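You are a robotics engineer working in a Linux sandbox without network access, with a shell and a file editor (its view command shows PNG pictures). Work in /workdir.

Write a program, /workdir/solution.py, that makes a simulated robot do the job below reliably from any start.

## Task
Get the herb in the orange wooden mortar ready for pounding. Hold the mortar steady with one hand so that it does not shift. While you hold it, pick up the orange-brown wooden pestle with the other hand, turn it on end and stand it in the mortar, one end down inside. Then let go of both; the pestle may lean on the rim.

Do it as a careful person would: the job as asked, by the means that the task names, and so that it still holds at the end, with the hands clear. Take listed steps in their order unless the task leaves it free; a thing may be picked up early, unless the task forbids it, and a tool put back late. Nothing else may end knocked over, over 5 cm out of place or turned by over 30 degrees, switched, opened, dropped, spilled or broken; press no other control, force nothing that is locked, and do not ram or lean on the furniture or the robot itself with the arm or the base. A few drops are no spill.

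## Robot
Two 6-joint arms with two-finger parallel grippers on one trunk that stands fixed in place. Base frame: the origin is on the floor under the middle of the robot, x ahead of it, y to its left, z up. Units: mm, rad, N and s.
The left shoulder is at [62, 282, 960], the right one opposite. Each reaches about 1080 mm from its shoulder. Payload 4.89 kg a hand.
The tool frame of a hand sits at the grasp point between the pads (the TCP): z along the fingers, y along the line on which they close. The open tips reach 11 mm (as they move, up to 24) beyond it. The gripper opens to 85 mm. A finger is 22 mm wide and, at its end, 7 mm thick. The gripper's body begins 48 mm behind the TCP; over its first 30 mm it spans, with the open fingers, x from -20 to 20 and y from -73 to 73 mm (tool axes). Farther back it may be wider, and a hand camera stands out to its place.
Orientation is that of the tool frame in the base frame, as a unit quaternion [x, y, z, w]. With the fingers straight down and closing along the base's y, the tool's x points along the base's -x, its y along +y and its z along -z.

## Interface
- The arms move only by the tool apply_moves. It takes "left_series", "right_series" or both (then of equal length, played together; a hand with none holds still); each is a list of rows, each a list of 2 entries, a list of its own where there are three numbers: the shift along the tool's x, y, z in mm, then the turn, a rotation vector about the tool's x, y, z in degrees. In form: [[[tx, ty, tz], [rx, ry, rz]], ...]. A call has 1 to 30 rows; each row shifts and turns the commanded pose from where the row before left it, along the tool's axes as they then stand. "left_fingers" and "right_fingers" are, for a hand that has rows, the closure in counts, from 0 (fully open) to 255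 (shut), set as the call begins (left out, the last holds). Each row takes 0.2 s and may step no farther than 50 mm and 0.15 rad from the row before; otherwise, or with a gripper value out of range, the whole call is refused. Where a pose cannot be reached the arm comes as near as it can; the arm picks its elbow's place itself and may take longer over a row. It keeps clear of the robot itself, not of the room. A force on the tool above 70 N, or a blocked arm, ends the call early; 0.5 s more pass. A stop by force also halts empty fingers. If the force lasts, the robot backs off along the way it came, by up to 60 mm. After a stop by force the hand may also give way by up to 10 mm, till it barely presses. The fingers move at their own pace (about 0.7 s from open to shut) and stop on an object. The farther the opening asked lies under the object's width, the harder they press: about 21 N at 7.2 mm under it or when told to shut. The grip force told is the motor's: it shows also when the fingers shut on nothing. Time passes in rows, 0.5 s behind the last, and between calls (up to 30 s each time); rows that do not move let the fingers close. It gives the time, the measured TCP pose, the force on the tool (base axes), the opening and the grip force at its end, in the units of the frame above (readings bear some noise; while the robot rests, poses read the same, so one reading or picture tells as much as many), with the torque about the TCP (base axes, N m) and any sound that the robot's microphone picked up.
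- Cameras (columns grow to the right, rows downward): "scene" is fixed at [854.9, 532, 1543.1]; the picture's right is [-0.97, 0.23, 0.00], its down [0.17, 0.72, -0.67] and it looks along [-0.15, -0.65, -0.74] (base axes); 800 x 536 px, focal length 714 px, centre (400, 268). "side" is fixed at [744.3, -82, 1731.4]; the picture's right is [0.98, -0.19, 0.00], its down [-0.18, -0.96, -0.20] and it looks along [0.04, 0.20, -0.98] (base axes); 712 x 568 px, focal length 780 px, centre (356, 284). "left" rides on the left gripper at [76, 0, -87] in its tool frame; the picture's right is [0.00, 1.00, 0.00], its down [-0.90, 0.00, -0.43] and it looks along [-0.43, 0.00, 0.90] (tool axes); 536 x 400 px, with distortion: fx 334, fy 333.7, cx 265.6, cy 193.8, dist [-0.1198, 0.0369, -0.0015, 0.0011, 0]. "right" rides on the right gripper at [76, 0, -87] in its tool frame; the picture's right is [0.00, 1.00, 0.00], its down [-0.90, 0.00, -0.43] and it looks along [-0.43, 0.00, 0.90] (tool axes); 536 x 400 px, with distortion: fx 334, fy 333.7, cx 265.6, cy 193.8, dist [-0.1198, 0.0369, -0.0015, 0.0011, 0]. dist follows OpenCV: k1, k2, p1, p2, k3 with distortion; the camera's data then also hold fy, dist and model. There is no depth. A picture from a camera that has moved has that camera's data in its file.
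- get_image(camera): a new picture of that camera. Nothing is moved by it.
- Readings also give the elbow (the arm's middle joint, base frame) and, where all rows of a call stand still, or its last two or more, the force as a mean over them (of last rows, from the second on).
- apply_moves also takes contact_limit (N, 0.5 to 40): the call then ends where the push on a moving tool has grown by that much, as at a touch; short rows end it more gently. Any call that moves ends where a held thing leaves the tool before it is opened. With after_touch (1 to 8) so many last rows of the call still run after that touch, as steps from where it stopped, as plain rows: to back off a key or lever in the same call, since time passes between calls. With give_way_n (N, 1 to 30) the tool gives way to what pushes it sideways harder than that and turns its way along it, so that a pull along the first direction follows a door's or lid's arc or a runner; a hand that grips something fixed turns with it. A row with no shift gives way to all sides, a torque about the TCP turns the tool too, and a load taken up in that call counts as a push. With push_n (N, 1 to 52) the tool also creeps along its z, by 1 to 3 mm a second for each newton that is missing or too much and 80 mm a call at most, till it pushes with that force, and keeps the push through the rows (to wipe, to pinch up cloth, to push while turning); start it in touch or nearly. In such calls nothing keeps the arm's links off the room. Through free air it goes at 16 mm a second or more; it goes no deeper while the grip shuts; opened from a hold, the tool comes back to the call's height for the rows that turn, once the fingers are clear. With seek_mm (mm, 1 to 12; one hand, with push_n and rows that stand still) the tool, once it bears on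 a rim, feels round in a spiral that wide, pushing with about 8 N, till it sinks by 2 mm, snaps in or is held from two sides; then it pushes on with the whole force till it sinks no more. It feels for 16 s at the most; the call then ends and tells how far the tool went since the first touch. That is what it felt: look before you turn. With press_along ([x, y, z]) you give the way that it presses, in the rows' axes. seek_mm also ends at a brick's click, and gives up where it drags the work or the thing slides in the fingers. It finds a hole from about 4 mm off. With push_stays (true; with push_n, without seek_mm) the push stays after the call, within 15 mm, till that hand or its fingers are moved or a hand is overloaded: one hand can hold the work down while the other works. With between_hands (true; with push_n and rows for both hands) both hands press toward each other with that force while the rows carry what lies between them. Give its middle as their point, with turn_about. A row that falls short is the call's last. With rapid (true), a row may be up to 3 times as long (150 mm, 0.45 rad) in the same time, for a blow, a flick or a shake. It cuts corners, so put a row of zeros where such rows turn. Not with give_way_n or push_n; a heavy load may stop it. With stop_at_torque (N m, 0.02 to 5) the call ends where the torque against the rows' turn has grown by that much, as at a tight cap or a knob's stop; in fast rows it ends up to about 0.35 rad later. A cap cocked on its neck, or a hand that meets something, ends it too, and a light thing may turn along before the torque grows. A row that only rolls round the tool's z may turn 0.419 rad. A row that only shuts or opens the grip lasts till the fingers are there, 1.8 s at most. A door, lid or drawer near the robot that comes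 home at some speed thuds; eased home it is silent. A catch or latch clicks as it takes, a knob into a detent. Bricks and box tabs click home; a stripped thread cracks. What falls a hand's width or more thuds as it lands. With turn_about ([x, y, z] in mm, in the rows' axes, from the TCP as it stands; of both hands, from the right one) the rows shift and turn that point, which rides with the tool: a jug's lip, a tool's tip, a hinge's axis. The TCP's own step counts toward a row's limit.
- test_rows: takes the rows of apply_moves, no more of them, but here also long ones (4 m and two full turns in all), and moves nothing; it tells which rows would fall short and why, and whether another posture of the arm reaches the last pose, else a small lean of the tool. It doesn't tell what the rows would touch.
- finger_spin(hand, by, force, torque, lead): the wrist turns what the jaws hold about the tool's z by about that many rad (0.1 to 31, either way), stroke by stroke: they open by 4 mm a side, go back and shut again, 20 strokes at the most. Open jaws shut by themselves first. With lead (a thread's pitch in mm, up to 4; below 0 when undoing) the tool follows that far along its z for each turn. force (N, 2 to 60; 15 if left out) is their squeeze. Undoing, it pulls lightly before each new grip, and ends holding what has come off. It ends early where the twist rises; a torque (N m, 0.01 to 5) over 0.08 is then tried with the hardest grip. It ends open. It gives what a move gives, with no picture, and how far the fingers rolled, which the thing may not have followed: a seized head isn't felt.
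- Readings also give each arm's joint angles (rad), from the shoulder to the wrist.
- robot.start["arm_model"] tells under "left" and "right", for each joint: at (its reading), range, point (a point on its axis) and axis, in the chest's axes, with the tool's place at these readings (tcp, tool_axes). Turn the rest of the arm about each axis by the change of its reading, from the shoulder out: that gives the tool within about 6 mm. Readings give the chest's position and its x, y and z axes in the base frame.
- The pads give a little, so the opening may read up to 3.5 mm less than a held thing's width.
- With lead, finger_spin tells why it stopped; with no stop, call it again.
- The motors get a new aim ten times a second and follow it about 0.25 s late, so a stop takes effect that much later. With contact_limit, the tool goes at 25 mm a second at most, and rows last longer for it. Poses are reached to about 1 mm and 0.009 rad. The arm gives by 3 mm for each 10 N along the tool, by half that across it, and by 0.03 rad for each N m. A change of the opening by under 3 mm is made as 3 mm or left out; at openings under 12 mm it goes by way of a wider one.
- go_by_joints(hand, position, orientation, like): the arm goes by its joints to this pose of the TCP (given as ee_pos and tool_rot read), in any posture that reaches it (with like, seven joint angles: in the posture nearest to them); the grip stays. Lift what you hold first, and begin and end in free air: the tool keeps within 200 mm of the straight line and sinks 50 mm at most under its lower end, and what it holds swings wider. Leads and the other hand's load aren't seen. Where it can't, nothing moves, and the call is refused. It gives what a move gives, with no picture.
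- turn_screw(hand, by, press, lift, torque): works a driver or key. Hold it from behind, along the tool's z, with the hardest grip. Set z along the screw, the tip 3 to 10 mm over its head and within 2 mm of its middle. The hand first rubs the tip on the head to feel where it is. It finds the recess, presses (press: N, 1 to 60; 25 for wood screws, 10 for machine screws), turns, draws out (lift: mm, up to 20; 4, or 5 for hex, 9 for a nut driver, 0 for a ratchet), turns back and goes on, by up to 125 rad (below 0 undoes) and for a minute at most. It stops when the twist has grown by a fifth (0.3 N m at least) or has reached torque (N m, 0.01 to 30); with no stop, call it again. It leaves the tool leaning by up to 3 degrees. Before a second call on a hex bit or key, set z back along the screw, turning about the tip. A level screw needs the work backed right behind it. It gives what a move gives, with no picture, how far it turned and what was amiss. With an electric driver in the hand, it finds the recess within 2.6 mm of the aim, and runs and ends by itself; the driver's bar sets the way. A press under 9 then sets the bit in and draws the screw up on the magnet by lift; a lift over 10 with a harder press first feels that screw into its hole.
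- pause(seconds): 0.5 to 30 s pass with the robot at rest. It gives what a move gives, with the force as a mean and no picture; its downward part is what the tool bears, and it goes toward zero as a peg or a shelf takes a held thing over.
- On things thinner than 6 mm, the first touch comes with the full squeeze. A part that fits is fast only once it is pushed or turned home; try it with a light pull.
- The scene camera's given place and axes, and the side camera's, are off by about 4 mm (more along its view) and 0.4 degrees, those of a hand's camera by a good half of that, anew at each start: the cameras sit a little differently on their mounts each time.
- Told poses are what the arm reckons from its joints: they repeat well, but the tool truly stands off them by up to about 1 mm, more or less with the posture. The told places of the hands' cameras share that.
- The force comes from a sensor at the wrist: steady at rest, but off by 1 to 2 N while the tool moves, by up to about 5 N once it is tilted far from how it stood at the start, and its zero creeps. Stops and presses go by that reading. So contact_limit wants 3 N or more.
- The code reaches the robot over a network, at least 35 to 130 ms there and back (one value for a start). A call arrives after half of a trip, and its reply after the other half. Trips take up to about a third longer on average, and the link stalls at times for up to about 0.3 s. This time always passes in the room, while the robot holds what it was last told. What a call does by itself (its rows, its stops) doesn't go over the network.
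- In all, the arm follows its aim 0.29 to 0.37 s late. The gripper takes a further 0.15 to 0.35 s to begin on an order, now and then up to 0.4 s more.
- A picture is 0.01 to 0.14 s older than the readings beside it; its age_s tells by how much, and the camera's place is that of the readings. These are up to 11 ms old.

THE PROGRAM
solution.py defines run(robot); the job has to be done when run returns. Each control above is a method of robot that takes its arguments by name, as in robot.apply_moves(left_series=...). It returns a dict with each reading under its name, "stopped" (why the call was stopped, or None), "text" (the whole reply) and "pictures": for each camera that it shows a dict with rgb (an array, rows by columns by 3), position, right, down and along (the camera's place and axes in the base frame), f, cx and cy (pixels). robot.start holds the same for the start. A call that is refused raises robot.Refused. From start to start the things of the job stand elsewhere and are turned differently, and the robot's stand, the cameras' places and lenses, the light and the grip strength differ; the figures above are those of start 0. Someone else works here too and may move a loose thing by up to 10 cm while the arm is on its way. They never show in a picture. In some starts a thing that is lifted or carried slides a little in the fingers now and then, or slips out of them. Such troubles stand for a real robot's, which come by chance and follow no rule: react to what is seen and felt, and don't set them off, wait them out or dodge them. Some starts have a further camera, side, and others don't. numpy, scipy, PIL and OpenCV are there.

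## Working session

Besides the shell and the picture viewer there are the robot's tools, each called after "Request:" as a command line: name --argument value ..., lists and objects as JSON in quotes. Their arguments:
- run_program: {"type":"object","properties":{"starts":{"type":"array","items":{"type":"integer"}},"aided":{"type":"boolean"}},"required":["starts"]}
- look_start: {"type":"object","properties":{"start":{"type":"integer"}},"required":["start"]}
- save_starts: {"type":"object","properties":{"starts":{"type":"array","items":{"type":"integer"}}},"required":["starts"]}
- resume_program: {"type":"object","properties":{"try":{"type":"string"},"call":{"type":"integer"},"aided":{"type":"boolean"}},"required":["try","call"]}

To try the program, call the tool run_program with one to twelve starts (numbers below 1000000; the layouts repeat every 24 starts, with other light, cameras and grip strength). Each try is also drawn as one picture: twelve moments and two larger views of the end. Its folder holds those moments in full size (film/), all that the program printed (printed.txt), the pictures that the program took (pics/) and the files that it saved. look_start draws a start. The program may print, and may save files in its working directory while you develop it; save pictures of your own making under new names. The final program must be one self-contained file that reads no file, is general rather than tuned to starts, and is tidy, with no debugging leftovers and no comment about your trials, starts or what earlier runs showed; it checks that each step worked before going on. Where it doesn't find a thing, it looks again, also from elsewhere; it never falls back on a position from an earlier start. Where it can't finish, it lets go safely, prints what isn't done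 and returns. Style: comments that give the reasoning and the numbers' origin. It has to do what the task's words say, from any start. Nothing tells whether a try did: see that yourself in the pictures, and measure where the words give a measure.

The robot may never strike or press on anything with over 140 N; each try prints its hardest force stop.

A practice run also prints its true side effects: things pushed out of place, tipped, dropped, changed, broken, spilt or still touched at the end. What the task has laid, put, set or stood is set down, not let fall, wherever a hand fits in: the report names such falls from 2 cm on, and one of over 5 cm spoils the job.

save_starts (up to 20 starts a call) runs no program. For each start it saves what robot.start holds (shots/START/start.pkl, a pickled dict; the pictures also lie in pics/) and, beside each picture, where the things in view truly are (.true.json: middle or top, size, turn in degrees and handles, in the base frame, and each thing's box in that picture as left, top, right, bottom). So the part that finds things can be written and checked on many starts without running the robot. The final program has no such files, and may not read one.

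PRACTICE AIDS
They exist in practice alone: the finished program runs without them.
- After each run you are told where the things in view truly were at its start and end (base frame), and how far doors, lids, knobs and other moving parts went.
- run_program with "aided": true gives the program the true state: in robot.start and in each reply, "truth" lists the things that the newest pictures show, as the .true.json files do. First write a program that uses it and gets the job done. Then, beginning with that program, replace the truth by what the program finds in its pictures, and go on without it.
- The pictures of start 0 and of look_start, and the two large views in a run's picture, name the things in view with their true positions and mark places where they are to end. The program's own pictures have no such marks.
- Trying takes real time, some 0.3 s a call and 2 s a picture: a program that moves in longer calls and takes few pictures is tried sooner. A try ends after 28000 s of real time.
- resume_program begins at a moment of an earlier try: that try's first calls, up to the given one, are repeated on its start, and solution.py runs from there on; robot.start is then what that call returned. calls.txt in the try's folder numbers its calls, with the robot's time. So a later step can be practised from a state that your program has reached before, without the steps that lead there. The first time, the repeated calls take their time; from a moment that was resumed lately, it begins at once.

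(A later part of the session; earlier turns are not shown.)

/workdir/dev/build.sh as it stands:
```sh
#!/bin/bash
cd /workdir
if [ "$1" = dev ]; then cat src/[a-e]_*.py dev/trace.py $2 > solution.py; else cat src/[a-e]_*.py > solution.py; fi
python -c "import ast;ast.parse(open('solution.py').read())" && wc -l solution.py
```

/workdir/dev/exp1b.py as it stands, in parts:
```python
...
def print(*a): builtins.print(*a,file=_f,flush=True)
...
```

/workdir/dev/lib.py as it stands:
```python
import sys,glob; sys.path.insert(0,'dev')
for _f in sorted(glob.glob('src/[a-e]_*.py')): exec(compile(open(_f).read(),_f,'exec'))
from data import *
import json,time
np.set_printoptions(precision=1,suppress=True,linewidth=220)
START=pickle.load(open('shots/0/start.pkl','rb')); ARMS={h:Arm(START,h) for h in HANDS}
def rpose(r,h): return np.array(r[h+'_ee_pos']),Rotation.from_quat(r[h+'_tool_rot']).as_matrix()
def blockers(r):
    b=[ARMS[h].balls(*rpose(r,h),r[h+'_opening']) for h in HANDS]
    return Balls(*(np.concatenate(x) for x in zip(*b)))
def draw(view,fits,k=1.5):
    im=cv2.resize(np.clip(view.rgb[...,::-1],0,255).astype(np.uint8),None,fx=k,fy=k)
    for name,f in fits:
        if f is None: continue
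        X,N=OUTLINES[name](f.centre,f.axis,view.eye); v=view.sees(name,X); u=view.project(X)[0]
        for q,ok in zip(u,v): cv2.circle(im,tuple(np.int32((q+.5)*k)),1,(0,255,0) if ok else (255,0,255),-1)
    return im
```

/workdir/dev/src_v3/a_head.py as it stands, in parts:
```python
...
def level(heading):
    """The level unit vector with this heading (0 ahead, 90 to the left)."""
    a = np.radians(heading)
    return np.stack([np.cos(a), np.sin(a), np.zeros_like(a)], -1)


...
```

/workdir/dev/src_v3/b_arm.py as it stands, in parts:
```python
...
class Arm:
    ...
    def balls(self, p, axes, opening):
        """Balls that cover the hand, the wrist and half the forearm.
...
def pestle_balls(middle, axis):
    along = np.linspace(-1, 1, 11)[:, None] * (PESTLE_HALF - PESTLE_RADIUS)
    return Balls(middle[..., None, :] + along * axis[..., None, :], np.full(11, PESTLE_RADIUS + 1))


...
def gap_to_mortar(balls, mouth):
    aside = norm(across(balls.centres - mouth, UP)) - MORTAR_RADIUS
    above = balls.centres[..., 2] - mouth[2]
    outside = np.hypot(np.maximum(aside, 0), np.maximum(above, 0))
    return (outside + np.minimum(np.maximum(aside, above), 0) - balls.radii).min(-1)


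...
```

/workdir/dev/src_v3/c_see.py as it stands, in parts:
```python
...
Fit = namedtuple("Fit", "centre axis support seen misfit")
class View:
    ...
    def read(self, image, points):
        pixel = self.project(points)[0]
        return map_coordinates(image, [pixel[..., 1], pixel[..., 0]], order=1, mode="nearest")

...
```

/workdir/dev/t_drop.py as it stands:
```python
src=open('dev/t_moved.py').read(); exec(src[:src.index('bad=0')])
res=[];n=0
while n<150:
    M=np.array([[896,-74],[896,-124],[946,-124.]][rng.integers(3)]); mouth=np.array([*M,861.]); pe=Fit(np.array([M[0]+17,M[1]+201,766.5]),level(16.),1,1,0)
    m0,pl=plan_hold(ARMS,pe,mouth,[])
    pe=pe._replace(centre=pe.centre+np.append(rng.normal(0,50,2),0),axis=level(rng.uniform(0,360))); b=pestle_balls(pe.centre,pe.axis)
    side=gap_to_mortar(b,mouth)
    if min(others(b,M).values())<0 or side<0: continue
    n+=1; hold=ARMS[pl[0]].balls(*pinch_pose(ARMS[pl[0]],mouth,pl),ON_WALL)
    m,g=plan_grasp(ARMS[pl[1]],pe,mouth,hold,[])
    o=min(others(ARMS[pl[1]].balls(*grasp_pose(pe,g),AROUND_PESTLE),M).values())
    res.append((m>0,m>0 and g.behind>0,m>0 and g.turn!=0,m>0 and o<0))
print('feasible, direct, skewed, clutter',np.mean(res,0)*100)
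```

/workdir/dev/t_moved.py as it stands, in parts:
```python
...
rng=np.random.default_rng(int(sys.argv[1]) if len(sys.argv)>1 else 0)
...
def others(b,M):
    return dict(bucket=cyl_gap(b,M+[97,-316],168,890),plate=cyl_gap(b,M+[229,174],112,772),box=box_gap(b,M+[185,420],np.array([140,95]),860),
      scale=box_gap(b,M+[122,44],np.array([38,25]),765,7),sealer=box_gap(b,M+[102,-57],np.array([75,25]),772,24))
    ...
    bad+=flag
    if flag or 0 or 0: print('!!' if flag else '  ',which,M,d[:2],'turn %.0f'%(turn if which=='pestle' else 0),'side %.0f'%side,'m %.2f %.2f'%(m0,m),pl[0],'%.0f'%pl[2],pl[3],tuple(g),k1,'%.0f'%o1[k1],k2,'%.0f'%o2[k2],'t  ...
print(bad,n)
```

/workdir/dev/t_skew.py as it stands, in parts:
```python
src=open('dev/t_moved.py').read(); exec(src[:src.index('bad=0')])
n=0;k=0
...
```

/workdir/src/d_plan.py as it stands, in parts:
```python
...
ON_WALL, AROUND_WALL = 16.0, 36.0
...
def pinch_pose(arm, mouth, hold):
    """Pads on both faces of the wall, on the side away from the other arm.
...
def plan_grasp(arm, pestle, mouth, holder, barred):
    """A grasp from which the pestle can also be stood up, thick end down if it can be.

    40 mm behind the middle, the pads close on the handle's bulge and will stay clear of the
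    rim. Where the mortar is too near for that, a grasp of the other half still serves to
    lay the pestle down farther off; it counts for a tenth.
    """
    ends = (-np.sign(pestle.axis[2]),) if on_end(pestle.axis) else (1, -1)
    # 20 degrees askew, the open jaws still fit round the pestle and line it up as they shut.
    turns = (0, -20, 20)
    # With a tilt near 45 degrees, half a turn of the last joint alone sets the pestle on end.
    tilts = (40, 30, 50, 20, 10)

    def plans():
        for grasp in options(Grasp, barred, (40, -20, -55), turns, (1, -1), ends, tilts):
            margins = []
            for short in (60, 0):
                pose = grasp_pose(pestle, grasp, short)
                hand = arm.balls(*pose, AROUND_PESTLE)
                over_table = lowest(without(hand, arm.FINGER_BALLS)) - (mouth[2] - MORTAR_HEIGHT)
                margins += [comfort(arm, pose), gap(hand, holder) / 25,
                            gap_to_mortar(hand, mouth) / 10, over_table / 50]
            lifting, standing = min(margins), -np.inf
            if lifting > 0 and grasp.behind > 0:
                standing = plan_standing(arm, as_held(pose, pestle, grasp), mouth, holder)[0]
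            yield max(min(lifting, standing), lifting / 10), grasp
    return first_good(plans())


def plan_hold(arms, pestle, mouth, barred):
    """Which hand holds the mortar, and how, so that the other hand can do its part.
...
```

Request:
run_program --starts '[52,58,61,76,48,51,73,79]' --aided true

```text
start 52: the program ran to its end; ended at 143 s after 67 calls; force stops 0; side effects: none; picture: runs/020_start52/film.png
truly, at the start (base frame, mm): wooden mortar middle [896.0, -124.0, 805.0], turned -90.0 degrees; wooden pestle middle [913.0, 77.0, 766.0], turned 16.0 degrees; mortar top [896.0, -124.0, 776.0], turned -90.0 degrees; sealer plug middle [625.0, -229.0, 654.0], turned 0.0 degrees
truly, at the end (base frame, mm): wooden mortar middle [896.0, -124.0, 805.0], turned -90.0 degrees; wooden pestle middle [901.0, -90.0, 871.0], turned -98.0 degrees; mortar top [896.0, -124.0, 776.0], turned -90.0 degrees; sealer power key middle [968.0, -202.0, 770.0], slid to -0.0 (shut 0.0, open 2.0); sealed sachet middle [1014.0, 219.0, 797.0], turned -94.0 degrees; sealed sachet middle [1016.0, 223.0, 796.0], turned -94.0 degrees; sealed sachet middle [1016.0, 227.0, 797.0], turned -94.0 degrees; sealed sachet middle [1013.0, 237.0, 797.0], turned -94.0 degrees; sealed sachet middle [1016.0, 232.0, 797.0], turned -94.0 degrees; sealed sachet middle [1014.0, 241.0, 796.0], turned -94.0 degrees; sealed sachet middle [1013.0, 245.0, 797.0], turned -94.0 degrees; sealed sachet middle [1013.0, 249.0, 796.0], turned -94.0 degrees; sealed sachet middle [1015.0, 254.0, 797.0], turned -94.0 degrees; heat sealer middle [998.0, -181.0, 760.0], turned 24.0 degrees; sealed sachet middle [1014.0, 258.0, 796.0], turned -94.0 degrees; sealed sachet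 middle [1015.0, 262.0, 797.0], turned -94.0 degrees
truly, parts that move: scale power key slides from 0 (shut) to 1 (open) mm: -0 at the start, -0 to -0 on the way, -0 at the end; scale tare key slides from 0 (shut) to 1 (open) mm: -0 at the start, -0 to -0 on the way, -0 at the end; sealer power key slides from 0 (shut) to 2 (open) mm: -0 at the start, -0 to -0 on the way, -0 at the end; sealer jaw turns from 15 (shut) to 0 (open) degrees: 14.7 at the start, 14.7 to 14.7 on the way, 14.7 at the end
CASE pestle 0 -13 58
grasp (40, 0, 1, 1, 40)
Setback: the pestle is not where it was.
grasp (40, -20, 1, 1, 30)
The pestle's end is seen 11 mm off; the hand allows for it.
Done: the pestle stands in the mortar and both hands are clear.

start 58: the program crashed; ended at 30 s after 13 calls; force stops 0; side effects: pestle is still touched; picture: runs/020_start58/film.png
truly, at the start (base frame, mm): wooden mortar middle [896.0, -124.0, 805.0], turned -90.0 degrees; wooden pestle middle [913.0, 77.0, 766.0], turned 16.0 degrees; mortar top [896.0, -124.0, 776.0], turned -90.0 degrees; sealer plug middle [625.0, -229.0, 654.0], turned 0.0 degrees
truly, at the end (base frame, mm): wooden mortar middle [896.0, -124.0, 805.0], turned -90.0 degrees; wooden pestle middle [950.0, 77.0, 815.0], turned 44.0 degrees; mortar top [896.0, -124.0, 776.0], turned -90.0 degrees; sealed sachet middle [1015.0, 215.0, 796.0], turned -94.0 degrees; plastic spoon middle [1094.0, 53.0, 756.0], turned 97.0 degrees; scale power key middle [992.0, -65.0, 762.0], slid to -0.0 (shut 0.0, open 1.0); sealed sachet middle [1014.0, 219.0, 797.0], turned -94.0 degrees; sealed sachet middle [1016.0, 223.0, 796.0], turned -94.0 degrees; sealed sachet middle [1016.0, 227.0, 797.0], turned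 -94.0 degrees; sealed sachet middle [1016.0, 232.0, 797.0], turned -94.0 degrees; sealed sachet middle [1013.0, 237.0, 797.0], turned -94.0 degrees; sealed sachet middle [1014.0, 241.0, 796.0], turned -94.0 degrees; sealed sachet middle [1013.0, 245.0, 797.0], turned -94.0 degrees; pocket scale middle [1018.0, -80.0, 757.0], turned -83.0 degrees; sealed sachet middle [1013.0, 249.0, 796.0], turned -94.0 degrees; pink plate middle [1125.0, 50.0, 761.0], turned -97.0 degrees
truly, parts that move: scale power key slides from 0 (shut) to 1 (open) mm: -0 at the start, -0 to -0 on the way, -0 at the end; scale tare key slides from 0 (shut) to 1 (open) mm: -0 at the start, -0 to -0 on the way, -0 at the end
CASE pestle 51 -3 36
Traceback (most recent call last):
  File "solution.py", line 1144, in run
    _run(Rec())
    ~~~~^^^^^^^
  File "solution.py", line 1204, in _run
    h.move(Pose(h.pose.p + [dx, dy, 0], Rz @ h.pose.axes), step=10); h.feel(raised(h.pose, -55))
    ~~~~~~^^^^^^^^^^^^^^^^^^^^^^^^^^^^^^^^^^^^^^^^^^^^^^^^^^^^^^^^^
  File "solution.py", line 774, in move
    raise Blocked(f"the {self.name} hand fell short")
<run_path>.Blocked: the left hand fell short

start 61: the program crashed; ended at 29 s after 13 calls; force stops 0; side effects: pestle is still touched; picture: runs/020_start61/film.png
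truly, at the start (base frame, mm): wooden mortar middle [896.0, -124.0, 805.0], turned -90.0 degrees; wooden pestle middle [913.0, 77.0, 766.0], turned 16.0 degrees; mortar top [896.0, -124.0, 776.0], turned -90.0 degrees; sealer plug middle [625.0, -229.0, 654.0], turned 0.0 degrees
truly, at the end (base frame, mm): wooden mortar middle [896.0, -124.0, 805.0], turned -90.0 degrees; wooden pestle middle [933.0, 72.0, 815.0], turned 45.0 degrees; mortar top [896.0, -124.0, 776.0], turned -90.0 degrees; scale power key middle [992.0, -65.0, 762.0], slid to -0.0 (shut 0.0, open 1.0); plastic spoon middle [1094.0, 53.0, 756.0], turned 97.0 degrees; sealed sachet middle [1016.0, 227.0, 797.0], turned -94.0 degrees; sealed sachet middle [1016.0, 232.0, 797.0], turned -94.0 degrees; sealed sachet middle [1013.0, 237.0, 797.0], turned -94.0 degrees; pocket scale middle [1018.0, -80.0, 757.0], turned -83.0 degrees; sealed sachet middle [1013.0, 245.0, 797.0], turned -94.0 degrees; scale tare key middle [997.0, -101.0, 762.0], slid to -0.0 (shut 0.0, open 1.0); sealed sachet middle [1013.0, 249.0, 796.0], turned -94.0 degrees; sealed sachet middle [1015.0, 254.0, 797.0], turned -94.0 degrees; pink plate middle [1125.0, 50.0, 761.0], turned -97.0 degrees; sealed sachet middle [1015.0, 262.0, 797.0], turned -94.0 degrees; sealed sachet middle [1016.0, 266.0, 797.0], turned -94.0 degrees
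truly, parts that move: scale power key slides from 0 (shut) to 1 (open) mm: -0 at the start, -0 to -0 on the way, -0 at the end; scale tare key slides from 0 (shut) to 1 (open) mm: -0 at the start, -0 to -0 on the way, -0 at the end
CASE pestle 46 -11 55
Traceback (most recent call last):
  File "solution.py", line 1144, in run
    _run(Rec())
    ~~~~^^^^^^^
  File "solution.py", line 1204, in _run
    h.move(Pose(h.pose.p + [dx, dy, 0], Rz @ h.pose.axes), step=10); h.feel(raised(h.pose, -55))
    ~~~~~~^^^^^^^^^^^^^^^^^^^^^^^^^^^^^^^^^^^^^^^^^^^^^^^^^^^^^^^^^
  File "solution.py", line 774, in move
    raise Blocked(f"the {self.name} hand fell short")
<run_path>.Blocked: the left hand fell short

start 76: the program ran to its end; ended at 188 s after 94 calls; force stops 0; side effects: none; picture: runs/020_start76/film.png
truly, at the start (base frame, mm): wooden mortar middle [896.0, -124.0, 805.0], turned -90.0 degrees; wooden pestle middle [913.0, 77.0, 766.0], turned 16.0 degrees; mortar top [896.0, -124.0, 776.0], turned -90.0 degrees; sealer plug middle [625.0, -229.0, 654.0], turned 0.0 degrees; spare plastic liner sheet middle [865.0, 471.0, 749.0], its own corners [[755.0, 556.0, 749.0], [755.0, 386.0, 749.0], [975.0, 386.0, 750.0], [975.0, 556.0, 749.0]], 100% lying open; sealed sachet middle [1017.0, 292.0, 797.0], turned -94.0 degrees; sealed sachet middle [1017.0, 300.0, 797.0], turned -94.0 degrees; sealed sachet middle [1016.0, 280.0, 797.0], turned -94.0 degrees; sealed sachet middle [1016.0, 270.0, 797.0], turned -94.0 degrees; sealed sachet middle [1016.0, 288.0, 796.0], turned -94.0 degrees; sealed sachet middle [1015.0, 275.0, 795.0], turned -94.0 degrees; sealed sachet middle [1017.0, 296.0, 796.0], turned -94.0 degrees; sealed sachet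 middle [1018.0, 309.0, 797.0], turned -94.0 degrees; sealed sachet middle [1015.0, 262.0, 797.0], turned -94.0 degrees; sealed sachet middle [1016.0, 266.0, 797.0], turned -94.0 degrees; sealed sachet middle [1018.0, 314.0, 796.0], turned -94.0 degrees
truly, at the end (base frame, mm): wooden mortar middle [896.0, -125.0, 805.0], turned -91.0 degrees; wooden pestle middle [905.0, -91.0, 872.0], turned -107.0 degrees; mortar top [896.0, -125.0, 776.0], turned -91.0 degrees; sealed sachet middle [1015.0, 215.0, 796.0], turned -94.0 degrees; sealed sachet middle [1014.0, 219.0, 797.0], turned -94.0 degrees; sealed sachet middle [1016.0, 223.0, 796.0], turned -94.0 degrees; sealed sachet middle [1016.0, 227.0, 797.0], turned -94.0 degrees; sealed sachet middle [1016.0, 232.0, 797.0], turned -94.0 degrees; sealed sachet middle [1013.0, 237.0, 797.0], turned -94.0 degrees; sealed sachet middle [1014.0, 241.0, 796.0], turned -94.0 degrees; sealed sachet middle [1013.0, 245.0, 797.0], turned -94.0 degrees; sealed sachet middle [1013.0, 249.0, 796.0], turned -94.0 degrees; sealed sachet middle [1015.0, 254.0, 797.0], turned -94.0 degrees; sealer power key middle [968.0, -202.0, 770.0], slid to -0.0 (shut 0.0, open 2.0); sealed sachet middle [1014.0, 258.0, 796.0], turned -94.0 degrees; sealed sachet middle [1015.0, 262.0, 797.0], turned -94.0 degrees
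truly, parts that move: scale power key slides from 0 (shut) to 1 (open) mm: -0 at the start, -0 to -0 on the way, -0 at the end; scale tare key slides from 0 (shut) to 1 (open) mm: -0 at the start, -0 to -0 on the way, -0 at the end; sealer jaw turns from 15 (shut) to 0 (open) degrees: 14.7 at the start, 14.7 to 14.7 on the way, 14.7 at the end; sealer power key slides from 0 (shut) to 2 (open) mm: -0 at the start, -0 to -0 on the way, -0 at the end
CASE pestle -27 -59 33
grasp (40, 0, 1, 1, 40)
Setback: the pestle is not where it was.
grasp (-20, -20, 1, 1, 20)
Setback: there is no room to stand the pestle up from this grip.
grasp (40, 0, 1, 1, 40)
Done: the pestle stands in the mortar and both hands are clear.

start 48: the program crashed; ended at 26 s after 11 calls; force stops 0; side effects: none; picture: runs/020_start48/film.png
truly, at the start (base frame, mm): wooden mortar middle [896.0, -74.0, 805.0], turned -90.0 degrees; wooden pestle middle [913.0, 127.0, 766.0], turned 16.0 degrees; mortar top [896.0, -74.0, 776.0], turned -90.0 degrees; sealer plug middle [625.0, -179.0, 654.0], turned 0.0 degrees; sealer power key middle [968.0, -152.0, 770.0], slid to -0.0 (shut 0.0, open 2.0)
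truly, at the end (base frame, mm): wooden mortar middle [896.0, -74.0, 805.0], turned -90.0 degrees; wooden pestle middle [919.0, 126.0, 767.0], turned 17.0 degrees; mortar top [896.0, -74.0, 776.0], turned -90.0 degrees; scale power key middle [992.0, -15.0, 762.0], slid to -0.0 (shut 0.0, open 1.0); sealed sachet middle [1014.0, 269.0, 797.0], turned -94.0 degrees; sealed sachet middle [1016.0, 273.0, 796.0], turned -94.0 degrees; sealed sachet middle [1016.0, 277.0, 797.0], turned -94.0 degrees; sealed sachet middle [1016.0, 282.0, 797.0], turned -94.0 degrees; sealed sachet middle [1013.0, 287.0, 797.0], turned -94.0 degrees; plastic spoon middle [1094.0, 103.0, 756.0], turned 97.0 degrees; sealed sachet middle [1014.0, 291.0, 796.0], turned -94.0 degrees; sealed sachet middle [1013.0, 295.0, 797.0], turned -94.0 degrees; pocket scale middle [1018.0, -30.0, 757.0], turned -83.0 degrees; sealed sachet middle [1013.0, 299.0, 796.0], turned -94.0 degrees; scale tare key middle [997.0, -51.0, 762.0], slid to -0.0 (shut 0.0, open 1.0); sealed sachet middle [1015.0, 304.0, 797.0], turned -94.0 degrees
truly, parts that move: sealer power key slides from 0 (shut) to 2 (open) mm: -0 at the start, -0 to -0 on the way, -0 at the end; scale power key slides from 0 (shut) to 1 (open) mm: -0 at the start, -0 to -0 on the way, -0 at the end; scale tare key slides from 0 (shut) to 1 (open) mm: -0 at the start, -0 to -0 on the way, -0 at the end
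CASE pestle -49 -68 22
Traceback (most recent call last):
  File "solution.py", line 1144, in run
    _run(Rec())
    ~~~~^^^^^^^
  File "solution.py", line 1202, in _run
    job.pick_pestle(); globals()['plan_grasp'] = pg
    ~~~~~~~~~~~~~~~^^
  File "solution.py", line 984, in pick_pestle
    hand.move(raised(hand.pose, 50), step=15)
    ~~~~~~~~~^^^^^^^^^^^^^^^^^^^^^^^^^^^^^^^^
  File "solution.py", line 771, in move
    raise Blocked(f"the {self.name} hand was {self.readings['stopped']}")
<run_path>.Blocked: the left hand was stopped in row 4 (left hand): the held thing left the tool; the commanded pose is now the measured one

start 51: the program crashed; ended at 25 s after 11 calls; force stops 0; side effects: none; picture: runs/020_start51/film.png
truly, at the start (base frame, mm): wooden mortar middle [896.0, -74.0, 805.0], turned -90.0 degrees; wooden pestle middle [913.0, 127.0, 766.0], turned 16.0 degrees; mortar top [896.0, -74.0, 776.0], turned -90.0 degrees; sealer plug middle [625.0, -179.0, 654.0], turned 0.0 degrees; spare plastic liner sheet middle [865.0, 521.0, 749.0], its own corners [[755.0, 606.0, 749.0], [755.0, 436.0, 749.0], [975.0, 436.0, 750.0], [975.0, 606.0, 749.0]], 100% lying open
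truly, at the end (base frame, mm): wooden mortar middle [896.0, -74.0, 805.0], turned -90.0 degrees; wooden pestle middle [915.0, 125.0, 767.0], turned 17.0 degrees; mortar top [896.0, -74.0, 776.0], turned -90.0 degrees; scale power key middle [992.0, -15.0, 762.0], slid to -0.0 (shut 0.0, open 1.0); sealed sachet middle [1015.0, 265.0, 796.0], turned -94.0 degrees; sealed sachet middle [1014.0, 269.0, 797.0], turned -94.0 degrees; sealed sachet middle [1016.0, 273.0, 796.0], turned -94.0 degrees; sealed sachet middle [1016.0, 277.0, 797.0], turned -94.0 degrees; sealed sachet middle [1016.0, 282.0, 797.0], turned -94.0 degrees; sealed sachet middle [1013.0, 287.0, 797.0], turned -94.0 degrees; plastic spoon middle [1094.0, 103.0, 756.0], turned 97.0 degrees; sealed sachet middle [1014.0, 291.0, 796.0], turned -94.0 degrees; sealed sachet middle [1013.0, 295.0, 797.0], turned -94.0 degrees; pocket scale middle [1018.0, -30.0, 757.0], turned -83.0 degrees; sealed sachet middle [1013.0, 299.0, 796.0], turned -94.0 degrees; scale tare key middle [997.0, -51.0, 762.0], slid to -0.0 (shut 0.0, open 1.0)
truly, parts that move: scale power key slides from 0 (shut) to 1 (open) mm: -0 at the start, -0 to -0 on the way, -0 at the end; scale tare key slides from 0 (shut) to 1 (open) mm: -0 at the start, -0 to -0 on the way, -0 at the end
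CASE pestle 65 12 43
Traceback (most recent call last):
  File "solution.py", line 1144, in run
    _run(Rec())
    ~~~~^^^^^^^
  File "solution.py", line 1202, in _run
    job.pick_pestle(); globals()['plan_grasp'] = pg
    ~~~~~~~~~~~~~~~^^
  File "solution.py", line 984, in pick_pestle
    hand.move(raised(hand.pose, 50), step=15)
    ~~~~~~~~~^^^^^^^^^^^^^^^^^^^^^^^^^^^^^^^^
  File "solution.py", line 771, in move
    raise Blocked(f"the {self.name} hand was {self.readings['stopped']}")
<run_path>.Blocked: the left hand was stopped in row 4 (left hand): the held thing left the tool; the commanded pose is now the measured one

start 73: the program ran to its end; ended at 58 s after 33 calls; force stops 0; side effects: pestle was dropped, not set down; picture: runs/020_start73/film.png
truly, at the start (base frame, mm): wooden mortar middle [896.0, -124.0, 805.0], turned -90.0 degrees; wooden pestle middle [913.0, 77.0, 766.0], turned 16.0 degrees; mortar top [896.0, -124.0, 776.0], turned -90.0 degrees; sealer plug middle [625.0, -229.0, 654.0], turned 0.0 degrees
truly, at the end (base frame, mm): wooden mortar middle [896.0, -126.0, 805.0], turned -90.0 degrees; wooden pestle middle [979.0, 5.0, 767.0], turned 77.0 degrees; mortar top [896.0, -126.0, 776.0], turned -90.0 degrees; sealer power key middle [968.0, -202.0, 770.0], slid to -0.0 (shut 0.0, open 2.0); heat sealer middle [998.0, -181.0, 760.0], turned 24.0 degrees; sealer jaw middle [1006.0, -150.0, 760.0], turned to 14.7 degrees (shut 15.0, open 0.0); scale tare key middle [997.0, -101.0, 762.0], slid to -0.0 (shut 0.0, open 1.0); sealed sachet middle [1015.0, 215.0, 796.0], turned -94.0 degrees; sealed sachet middle [1014.0, 219.0, 797.0], turned -94.0 degrees; sealed sachet middle [1016.0, 223.0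, 796.0], turned -94.0 degrees; sealed sachet middle [1016.0, 227.0, 797.0], turned -94.0 degrees; sealed sachet middle [1016.0, 232.0, 797.0], turned -94.0 degrees; sealed sachet middle [1013.0, 237.0, 797.0], turned -94.0 degrees; scale power key middle [992.0, -65.0, 762.0], slid to -0.0 (shut 0.0, open 1.0); sealed sachet middle [1014.0, 241.0, 796.0], turned -94.0 degrees; sealed sachet middle [1013.0, 245.0, 797.0], turned -94.0 degrees
truly, parts that move: scale tare key slides from 0 (shut) to 1 (open) mm: -0 at the start, -0 to -0 on the way, -0 at the end; sealer jaw turns from 15 (shut) to 0 (open) degrees: 14.7 at the start, 14.7 to 14.7 on the way, 14.7 at the end; scale power key slides from 0 (shut) to 1 (open) mm: -0 at the start, -0 to -0 on the way, -0 at the end; sealer power key slides from 0 (shut) to 2 (open) mm: -0 at the start, -0 to -0 on the way, -0 at the end
CASE drop_mid 5 0 0
Setback: dropped by harness.
Not done: the pestle has not been stood in the mortar, because the pestle lies where the free hand cannot take it.

start 79: the program crashed; ended at 30 s after 13 calls; force stops 0; side effects: pestle is still touched; picture: runs/020_start79/film.png
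truly, at the start (base frame, mm): wooden mortar middle [896.0, -124.0, 805.0], turned -90.0 degrees; wooden pestle middle [913.0, 77.0, 766.0], turned 16.0 degrees; mortar top [896.0, -124.0, 776.0], turned -90.0 degrees; sealer plug middle [625.0, -229.0, 654.0], turned 0.0 degrees
truly, at the end (base frame, mm): wooden mortar middle [896.0, -124.0, 805.0], turned -90.0 degrees; wooden pestle middle [924.0, 62.0, 815.0], turned 51.0 degrees; mortar top [896.0, -124.0, 776.0], turned -90.0 degrees; scale power key middle [992.0, -65.0, 762.0], slid to -0.0 (shut 0.0, open 1.0); sealed sachet middle [1015.0, 215.0, 796.0], turned -94.0 degrees; plastic spoon middle [1094.0, 53.0, 756.0], turned 97.0 degrees; sealed sachet middle [1014.0, 219.0, 797.0], turned -94.0 degrees; pocket scale middle [1018.0, -80.0, 757.0], turned -83.0 degrees; sealed sachet middle [1016.0, 223.0, 796.0], turned -94.0 degrees; scale tare key middle [997.0, -101.0, 762.0], slid to -0.0 (shut 0.0, open 1.0); sealed sachet middle [1016.0, 227.0, 797.0], turned -94.0 degrees; sealed sachet middle [1016.0, 232.0, 797.0], turned -94.0 degrees; sealed sachet middle [1013.0, 237.0, 797.0], turned -94.0 degrees; sealed sachet middle [1014.0, 241.0, 796.0], turned -94.0 degrees; sealed sachet middle [1013.0, 245.0, 797.0], turned -94.0 degrees; sealed sachet middle [1013.0, 249.0, 796.0], turned -94.0 degrees
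truly, parts that move: scale power key slides from 0 (shut) to 1 (open) mm: -0 at the start, -0 to -0 on the way, -0 at the end; scale tare key slides from 0 (shut) to 1 (open) mm: -0 at the start, -0 to -0 on the way, -0 at the end
CASE pestle 31 -33 68
Traceback (most recent call last):
  File "solution.py", line 1144, in run
    _run(Rec())
    ~~~~^^^^^^^
  File "solution.py", line 1204, in _run
    h.move(Pose(h.pose.p + [dx, dy, 0], Rz @ h.pose.axes), step=10); h.feel(raised(h.pose, -55))
    ~~~~~~^^^^^^^^^^^^^^^^^^^^^^^^^^^^^^^^^^^^^^^^^^^^^^^^^^^^^^^^^
  File "solution.py", line 774, in move
    raise Blocked(f"the {self.name} hand fell short")
<run_path>.Blocked: the left hand fell short
```

View /workdir/runs/020_start73/film.png

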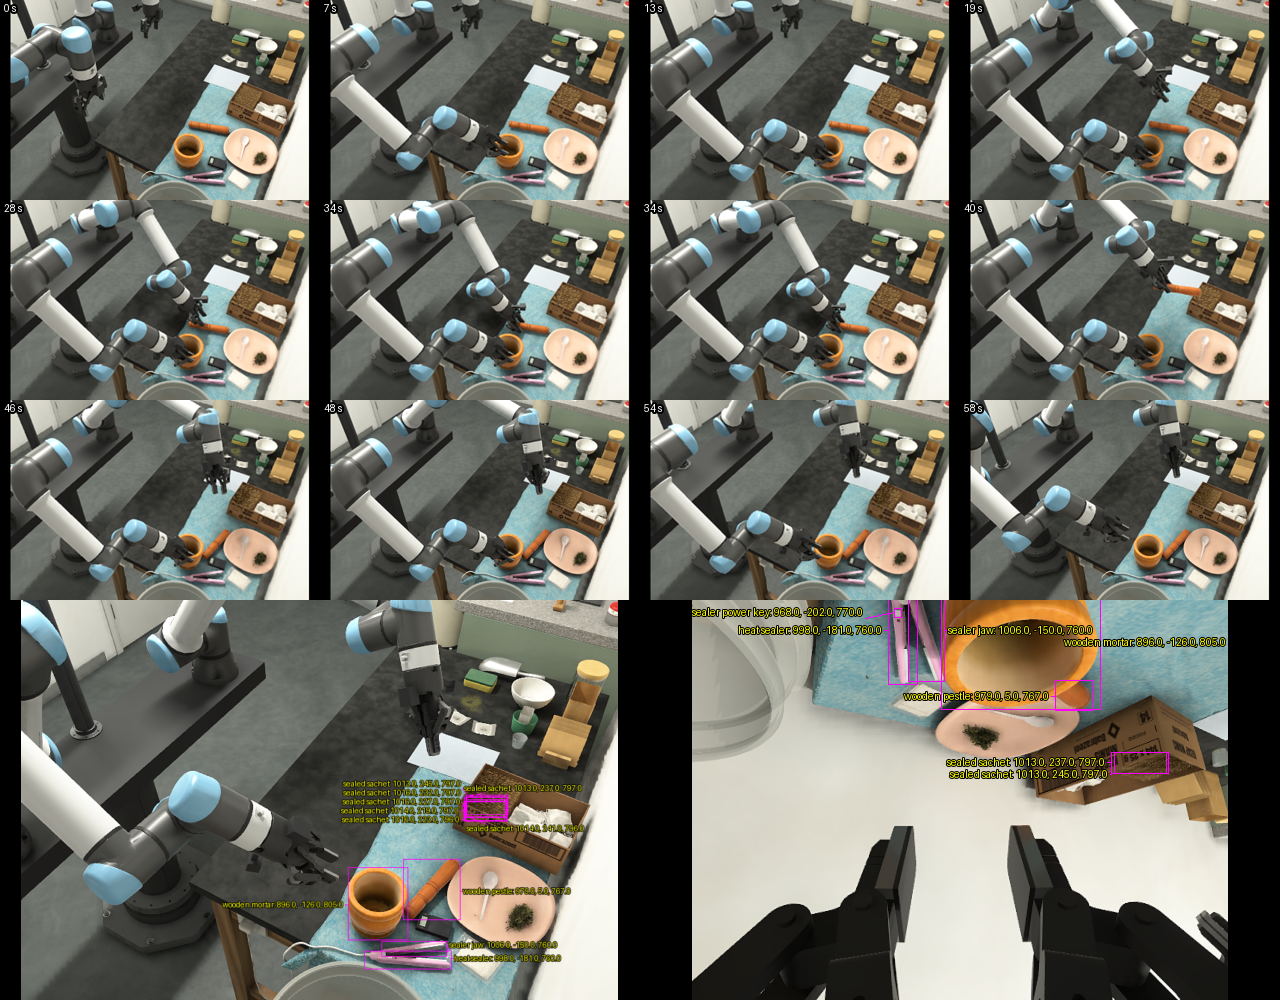

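View /workdir/runs/020_start52/film.png

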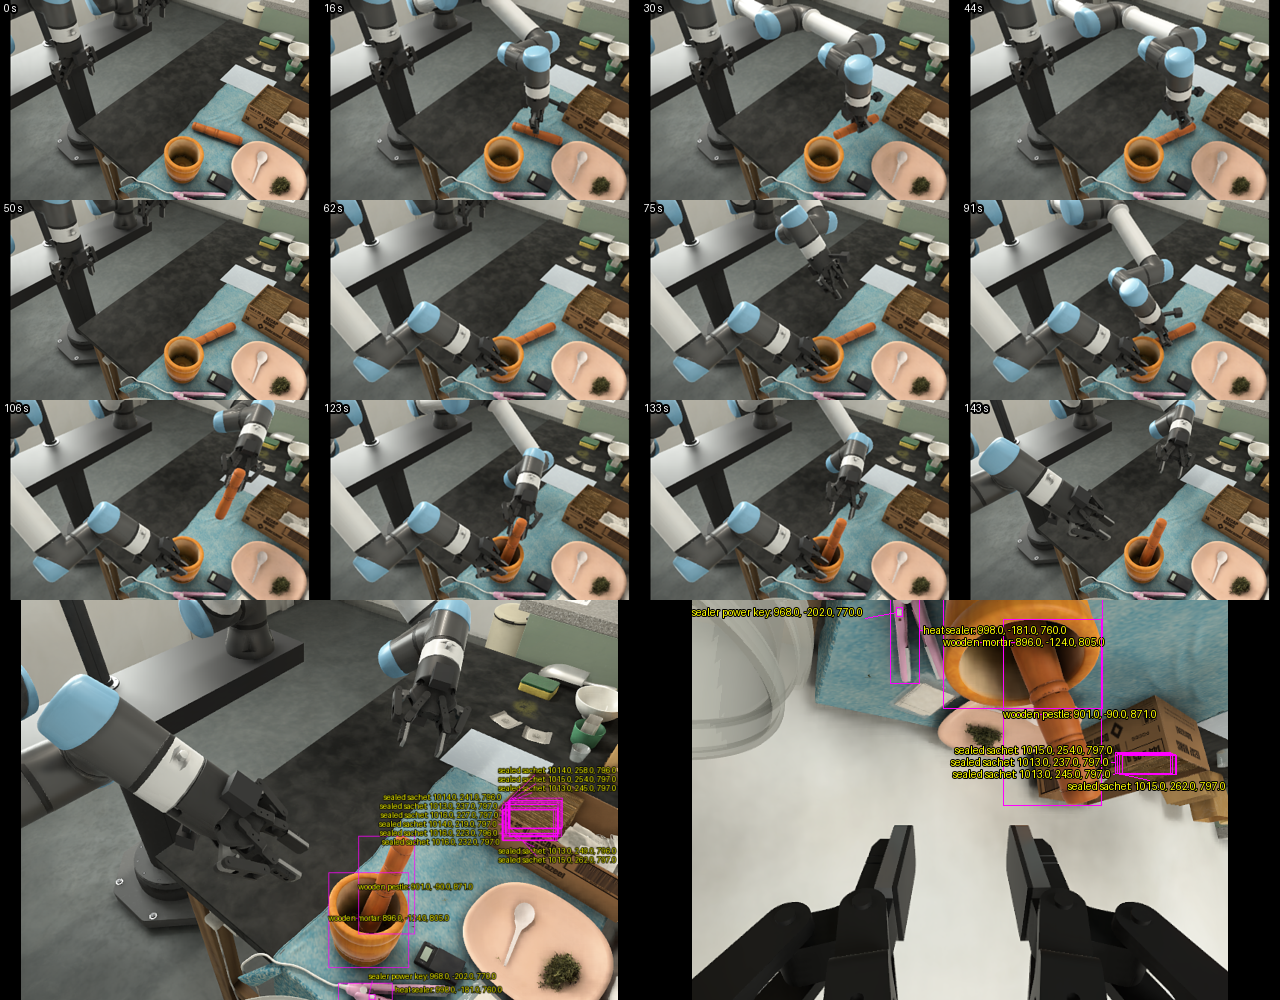

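```bash
cd /workdir && cat dev/t_73.py; tail -12 runs/020_start73/out.txt | cut -c1-260; grep -h "left the tool" runs/*/out.txt | cut -c1-110 | sort | awk '{print $2}' | sort | uniq -c
```

```text
exec(open('dev/lib.py').read())
for M,P,y in (((896,-124),(972,1),83),((946,-124),(994,14),88),((896,-124),(915,26),84),((946,-124),(961,155),-81)):
    mouth=np.array([*M,861.]); pe=Fit(np.array([M[0]+17,M[1]+201,766.5]),level(16.),1,1,0)
    m0,pl=plan_hold(ARMS,pe,mouth,[]); hold=ARMS[pl[0]].balls(*pinch_pose(ARMS[pl[0]],mouth,pl),ON_WALL)
    print(plan_grasp(ARMS['left'],Fit(np.array([*P,766.5]),level(float(y)),1,1,0),mouth,hold,[]))
26 get_image {'camera': 'scene'} [('wooden mortar', [896.0, -126.0, 806.0], -90.0, 0), ('wooden pestle', [979.0, 5.0, 767.0], 77.0, 109)]
     find_standing_pestle None
27 get_image {'camera': 'side'} [('wooden mortar', [896.0, -126.0, 806.0], -90.0, 0), ('wooden pestle', [979.0, 5.0, 767.0], 77.0, 109)]
     find_standing_pestle None
28 get_image {'camera': 'left'} [('wooden mortar', [896.0, -126.0, 806.0], -90.0, 0), ('wooden pestle', [979.0, 5.0, 767.0], 77.0, 109)]
     find_loose_pestle [[977.95, 1.89, 765.53], [0.22, 0.98, 0.04], 0.98, 0.97, 0.24]
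>> Not done: the pestle has not been stood in the mortar, because the pestle lies where the free hand cannot take it.
29 let_go/set_fingers right 1 t 50.9 [917.0, -173.8, 860.9] F [1.2, 0.7, 0.8] [0.6, 0.5, 0.1] o 0.0 36.4  []
30 let_go/back_off left 5 t 52.6 [890.7, 100.9, 1087.7] F [1.9, 0.5, 0.4] [0.0, 0.3, -0.2] o 0.0 36.4  []
31 withdraw/back_off right 5 t 54.4 [873.1, -201.3, 907.5] F [2.2, 0.2, 0.2] [0.5, 0.0, -0.2] o 0.0 36.4  []
32 let_go/withdraw right 3 t 55.8 [872.8, -200.5, 979.3] F [2.1, 0.1, 0.4] [0.1, -0.1, -0.5] o 0.0 36.4  []
33 let_go/back_off right 5 t 57.5 [828.7, -228.6, 1026.9] F [1.6, 0.4, 0.0] [0.8, 0.4, -0.8] o 0.0 36.4  []
      1 Not
     15 Setback:
      1 _run/move
      2 left
      4 move/move
      8 pick_pestle/move
      8 travel/move
```

```bash
cd /workdir && for f in $(grep -l "left the tool" runs/*/out.txt); do echo $f; grep -B1 -E "^[0-9]+ .*left the tool" $f | sed -E "s/F \[.*\] o/ o/" | cut -c1-150; done | head -90
```

```text
runs/006_start3/out.txt
runs/006_start4/out.txt
runs/010_start48/out.txt
     as_held [[86.39, 0.0, 85.94], [-0.77, -0.0, -0.64]]
17 pick_pestle/move left 4 t 37.2 [873.9, 115.3, 828.9]  o 21.7 16.1 stopped in row 4 (left hand): the held thing left the tool; the commanded pose is
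runs/010_start50/out.txt
17 pick_pestle/move left 4 t 37.5 [924.1, 67.5, 826.8]  o 32.4 16.0  []
18 travel/move left 6 t 39.2 [924.3, 66.6, 957.6]  o 0.0 16.0 stopped in row 4 (left hand): the held thing left the tool; the commanded pose is now th
runs/010_start52/out.txt
     as_held [[85.97, -0.0, 86.86], [-0.77, 0.0, -0.64]]
18 pick_pestle/move left 4 t 38.7 [871.5, 64.7, 828.3]  o 0.0 16.3 stopped in row 4 (left hand): the held thing left the tool; the commanded pose is n
--
30 pick_pestle/move left 4 t 61.6 [863.9, 62.8, 829.3]  o 30.8 16.3  []
31 travel/move left 6 t 62.4 [863.6, 62.7, 836.9]  o 0.0 16.3 stopped in row 1 (left hand): the held thing left the tool; the commanded pose is now th
--
43 pick_pestle/move left 4 t 87.0 [854.9, 58.4, 828.6]  o 32.8 16.3  []
44 travel/move left 6 t 88.7 [855.3, 58.2, 974.7]  o 0.0 16.3 stopped in row 5 (left hand): the held thing left the tool; the commanded pose is now th
runs/012_start52/out.txt
     as_held [[85.2, -0.0, 86.61], [-0.76, 0.0, -0.64]]
20 pick_pestle/move left 4 t 39.8 [874.8, 65.8, 828.0]  o 0.0 16.0 stopped in row 4 (left hand): the held thing left the tool; the commanded pose is n
runs/015_start57/out.txt
11 pick_pestle/move left 4 t 26.5 [911.9, 127.7, 826.5]  o 32.9 85.2  []
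12 _run/move left 16 t 30.4 [812.0, 168.0, 826.9]  o 0.0 85.2 stopped in row 16 (left hand): the held thing left the tool; the commanded pose is now t
runs/015_start58/out.txt
49 travel/move left 1 t 108.1 [766.9, 134.7, 1030.1]  o 32.3 15.8  []
50 travel/move left 1 t 109.2 [765.5, 121.0, 1029.0]  o 0.0 15.8 stopped in row 1 (left hand): the held thing left the tool; the commanded pose is now
runs/015_start65/out.txt
     as_held [[-72.72, 0.0, 37.94], [0.94, -0.0, -0.34]]
11 pick_pestle/move left 4 t 24.4 [959.7, 76.0, 828.1]  o 0.0 85.2 stopped in row 4 (left hand): the held thing left the tool; the commanded pose is n
runs/016_start58/out.txt
     as_held [[77.83, 0.0, 25.96], [-0.98, 0.0, -0.19]]
11 pick_pestle/move left 4 t 26.0 [911.8, 77.2, 827.1]  o 0.0 85.1 stopped in row 4 (left hand): the held thing left the tool; the commanded pose is n
runs/016_start69/out.txt
     as_held [[86.62, -0.0, 85.71], [-0.77, 0.0, -0.64]]
19 pick_pestle/move left 4 t 37.9 [923.2, 66.4, 827.1]  o 0.0 16.4 stopped in row 4 (left hand): the held thing left the tool; the commanded pose is n
runs/016_start71/out.txt
19 move/move left 4 t 37.9 [925.6, 65.0, 828.6]  o 27.2 15.5  []
20 move/move left 6 t 38.7 [925.6, 65.0, 831.9]  o 0.0 15.5 stopped in row 1 (left hand): the held thing left the tool; the commanded pose is now the 
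--
37 move/move left 4 t 65.8 [913.1, 63.3, 828.4]  o 32.8 15.5  []
38 move/move left 6 t 67.7 [913.5, 63.5, 1026.3]  o 0.0 15.5 stopped in row 6 (left hand): the held thing left the tool; the commanded pose is now the
runs/016_start72/out.txt
     as_held [[85.8, -0.0, 86.6], [-0.76, 0.0, -0.65]]
19 move/move left 4 t 37.5 [873.5, 116.0, 827.8]  o 22.0 16.3 stopped in row 4 (left hand): the held thing left the tool; the commanded pose is now th
--
56 move/move left 4 t 92.9 [884.7, 168.3, 827.2]  o 32.7 16.3  []
57 move/move left 6 t 94.5 [884.8, 167.4, 972.2]  o 0.0 16.3 stopped in row 5 (left hand): the held thing left the tool; the commanded pose is now the
runs/017_start81/out.txt
19 pick_pestle/move left 4 t 35.6 [873.2, 116.7, 827.2]  o 32.3 16.5  []
20 travel/move left 6 t 37.0 [873.7, 117.1, 946.7]  o 0.0 16.5 stopped in row 4 (left hand): the held thing left the tool; the commanded pose is now t
runs/019_start69/out.txt
19 pick_pestle/move left 4 t 38.6 [923.6, 66.1, 826.7]  o 32.3 16.0  []
20 travel/move left 6 t 40.7 [923.7, 65.5, 1030.5]  o 19.9 16.0 stopped in row 6 (left hand): the held thing left the tool; the commanded pose is now 
--
36 pick_pestle/move left 4 t 65.5 [841.6, 71.2, 826.9]  o 32.3 16.0  []
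37 travel/move left 6 t 67.1 [841.6, 71.0, 948.1]  o 0.0 16.0 stopped in row 4 (left hand): the held thing left the tool; the commanded pose is now th
runs/019_start85/out.txt
>> grasp Grasp(behind=40, camera=1, end=1, turn=0, tilt=40)
36 travel/move left 6 t 53.6 [874.5, 66.2, 980.2]  o 0.0 16.4 stopped in row 5 (left hand): the held thing left the tool; the commanded pose is now th
runs/020_start48/out.txt
     as_held [[73.77, 0.0, 35.69], [-0.95, 0.0, -0.3]]
11 pick_pestle/move left 4 t 26.0 [911.1, 126.8, 827.7]  o 0.0 85.0 stopped in row 4 (left hand): the held thing left the tool; the commanded pose is 
runs/020_start51/out.txt
     as_held [[74.03, -0.0, 35.71], [-0.95, 0.0, -0.31]]
11 pick_pestle/move left 4 t 24.5 [911.9, 126.6, 827.4]  o 0.0 85.2 stopped in row 4 (left hand): the held thing left the tool; the commanded pose is 
```

```bash
cd /workdir && cat > dev/t_rehold.py <<'E'
src=open('dev/t_moved.py').read(); exec(src[:src.index('bad=0')])
n=0;bad=0;saved=0
cases=[(np.array([896,-124.]),np.array([978,2.]),77.)]
while n<260:
    if cases: M,P,y=cases.pop()
    else:
        M=np.array([[896,-74],[896,-124],[946,-124.]][rng.integers(3)]); P=M+[17,201]+rng.normal(0,55,2); y=rng.uniform(0,360)
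    mouth=np.array([*M,861.]); pe=Fit(np.array([M[0]+17,M[1]+201,766.5]),level(16.),1,1,0)
    p2=pe._replace(centre=np.array([*P,766.5]),axis=level(y)); b=pestle_balls(p2.centre,p2.axis)
    side=gap_to_mortar(b,mouth)
    if n and (min(others(b,M).values())<0 or side<0): continue
    n+=1
    m0,pl=plan_hold(ARMS,pe,mouth,[])
    hold=ARMS[pl[0]].balls(*pinch_pose(ARMS[pl[0]],mouth,pl),ON_WALL)
    m,g=plan_grasp(ARMS[pl[1]],p2,mouth,hold,[])
    if m<=0:
        bad+=1; t=time.time(); m1,p1=plan_hold(ARMS,p2,mouth,[]); saved+=m1>0
        print(M,np.round(P),round(y),'side %.0f'%side,'m %.2f'%m,tuple(g),'| rehold %.2f'%m1,tuple(p1),'%.1fs'%(time.time()-t),flush=True)
print(n,bad,saved)
E
timeout 560 python dev/t_rehold.py
```

```text
[ 896. -124.] [978.   2.] 77 side -0 m -0.01 (40, 20, 1, -1, 50) | rehold -0.01 ('right', 'left', 48, 10) 3.0s
[ 946. -124.] [992.  51.] 70 side 21 m -0.09 (-55, 20, 1, -1, 50) | rehold -0.09 ('right', 'left', 48, 10) 2.9s
[ 946. -124.] [986.  62.] 69 side 32 m -0.06 (-55, 20, 1, -1, 50) | rehold -0.06 ('right', 'left', 48, 10) 2.8s
[ 896 -124] [996.  86.] 243 side 72 m -0.06 (-20, -20, 1, -1, 50) | rehold -0.04 ('left', 'right', 35, 30) 3.4s
[ 946. -124.] [957.  33.] 244 side 9 m -0.01 (-55, -20, 1, -1, 50) | rehold -0.01 ('right', 'left', 48, 10) 2.9s
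[ 946. -124.] [1004.   39.] 240 side 16 m -0.17 (-20, -20, 1, -1, 50) | rehold -0.17 ('right', 'left', 48, 10) 2.9s
[ 946. -124.] [972.  39.] 239 side 16 m -0.01 (-20, -20, 1, -1, 50) | rehold -0.01 ('right', 'left', 48, 10) 2.9s
[ 946. -124.] [962. -36.] 14 side 3 m -0.19 (40, -20, 1, 1, 40) | rehold -0.18 ('left', 'right', 60, -10) 2.9s
260 8 0
```

```bash
cd /workdir && cat dev/lib.py | head -20; sed -i 's/tilts = (40, 30, 50, 20, 10)/tilts = (40, 30, 50, 20, 10, 60)/' src/d_plan.py && dev/build.sh && timeout 560 python dev/t_rehold.py; timeout 300 python dev/t_drop.py
```

```text
import sys,glob; sys.path.insert(0,'dev')
for _f in sorted(glob.glob('src/[a-e]_*.py')): exec(compile(open(_f).read(),_f,'exec'))
from data import *
import json,time
np.set_printoptions(precision=1,suppress=True,linewidth=220)
START=pickle.load(open('shots/0/start.pkl','rb')); ARMS={h:Arm(START,h) for h in HANDS}
def rpose(r,h): return np.array(r[h+'_ee_pos']),Rotation.from_quat(r[h+'_tool_rot']).as_matrix()
def blockers(r):
    b=[ARMS[h].balls(*rpose(r,h),r[h+'_opening']) for h in HANDS]
    return Balls(*(np.concatenate(x) for x in zip(*b)))
def draw(view,fits,k=1.5):
    im=cv2.resize(np.clip(view.rgb[...,::-1],0,255).astype(np.uint8),None,fx=k,fy=k)
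    for name,f in fits:
        if f is None: continue
        X,N=OUTLINES[name](f.centre,f.axis,view.eye); v=view.sees(name,X); u=view.project(X)[0]
        for q,ok in zip(u,v): cv2.circle(im,tuple(np.int32((q+.5)*k)),1,(0,255,0) if ok else (255,0,255),-1)
    return im
1108 solution.py
[ 946. -124.] [992.  51.] 70 side 21 m -0.07 (-55, 20, 1, -1, 60) | rehold -0.07 ('right', 'left', 48, 10) 3.4s
[ 946. -124.] [986.  62.] 69 side 32 m -0.04 (-55, 20, 1, -1, 60) | rehold -0.04 ('right', 'left', 48, 10) 3.4s
[ 896 -124] [996.  86.] 243 side 72 m -0.06 (-20, -20, 1, -1, 50) | rehold -0.04 ('left', 'right', 35, 30) 3.9s
[ 946. -124.] [957.  33.] 244 side 9 m -0.00 (-55, 20, 1, 1, 60) | rehold -0.00 ('right', 'left', 48, 10) 3.4s
[ 946. -124.] [1004.   39.] 240 side 16 m -0.17 (-20, -20, 1, -1, 50) | rehold -0.17 ('right', 'left', 48, 10) 3.4s
[ 946. -124.] [972.  39.] 239 side 16 m -0.01 (-20, -20, 1, -1, 50) | rehold -0.01 ('right', 'left', 48, 10) 3.3s
[ 946. -124.] [962. -36.] 14 side 3 m -0.19 (40, -20, 1, 1, 40) | rehold -0.18 ('left', 'right', 60, -10) 3.3s
260 7 0
feasible, direct, skewed, clutter [96.7 94.7 14.  15.3]
```

```bash
cd /workdir && sed -i 's/tilts = (40, 30, 50, 20, 10, 60)/tilts = (40, 30, 50, 20, 10)/' src/d_plan.py && dev/build.sh && awk 'length>104{print FILENAME": "FNR": "length}' solution.py; grep -nE "truth|open\(|pickle|harness|import " solution.py; python - <<'E'
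import ast,re,collections
s=open('solution.py').read(); t=ast.parse(s)
names=[]
for n in ast.walk(t):
    if isinstance(n,(ast.FunctionDef,ast.ClassDef)): names.append(n.name)
    elif isinstance(n,ast.Name) and isinstance(n.ctx,ast.Store): names.append(n.id)
    elif isinstance(n,ast.alias): names.append(n.asname or n.name)
    elif isinstance(n,ast.Attribute) and isinstance(n.ctx,ast.Store): names.append(n.attr)
    elif isinstance(n,ast.arg): names.append(n.arg)
print('used once:',[x for x in set(names) if len(re.findall(r'\b'+x+r'\b',s))<2])
E
cp solution.py dev/solution_v4.py; md5sum solution.py
```

```text
1108 solution.py
13:import itertools
14:from collections import namedtuple
15:from contextlib import contextmanager
17:import cv2
18:import numpy as np
19:from scipy.linalg import block_diag
20:from scipy.ndimage import gaussian_filter1d, map_coordinates
21:from scipy.spatial.transform import Rotation, Slerp
22:from scipy.special import softmax
used once: ['TIP_BALLS']
68e2e0513ec0beafc782cf9e25c7e2f1  solution.py
```

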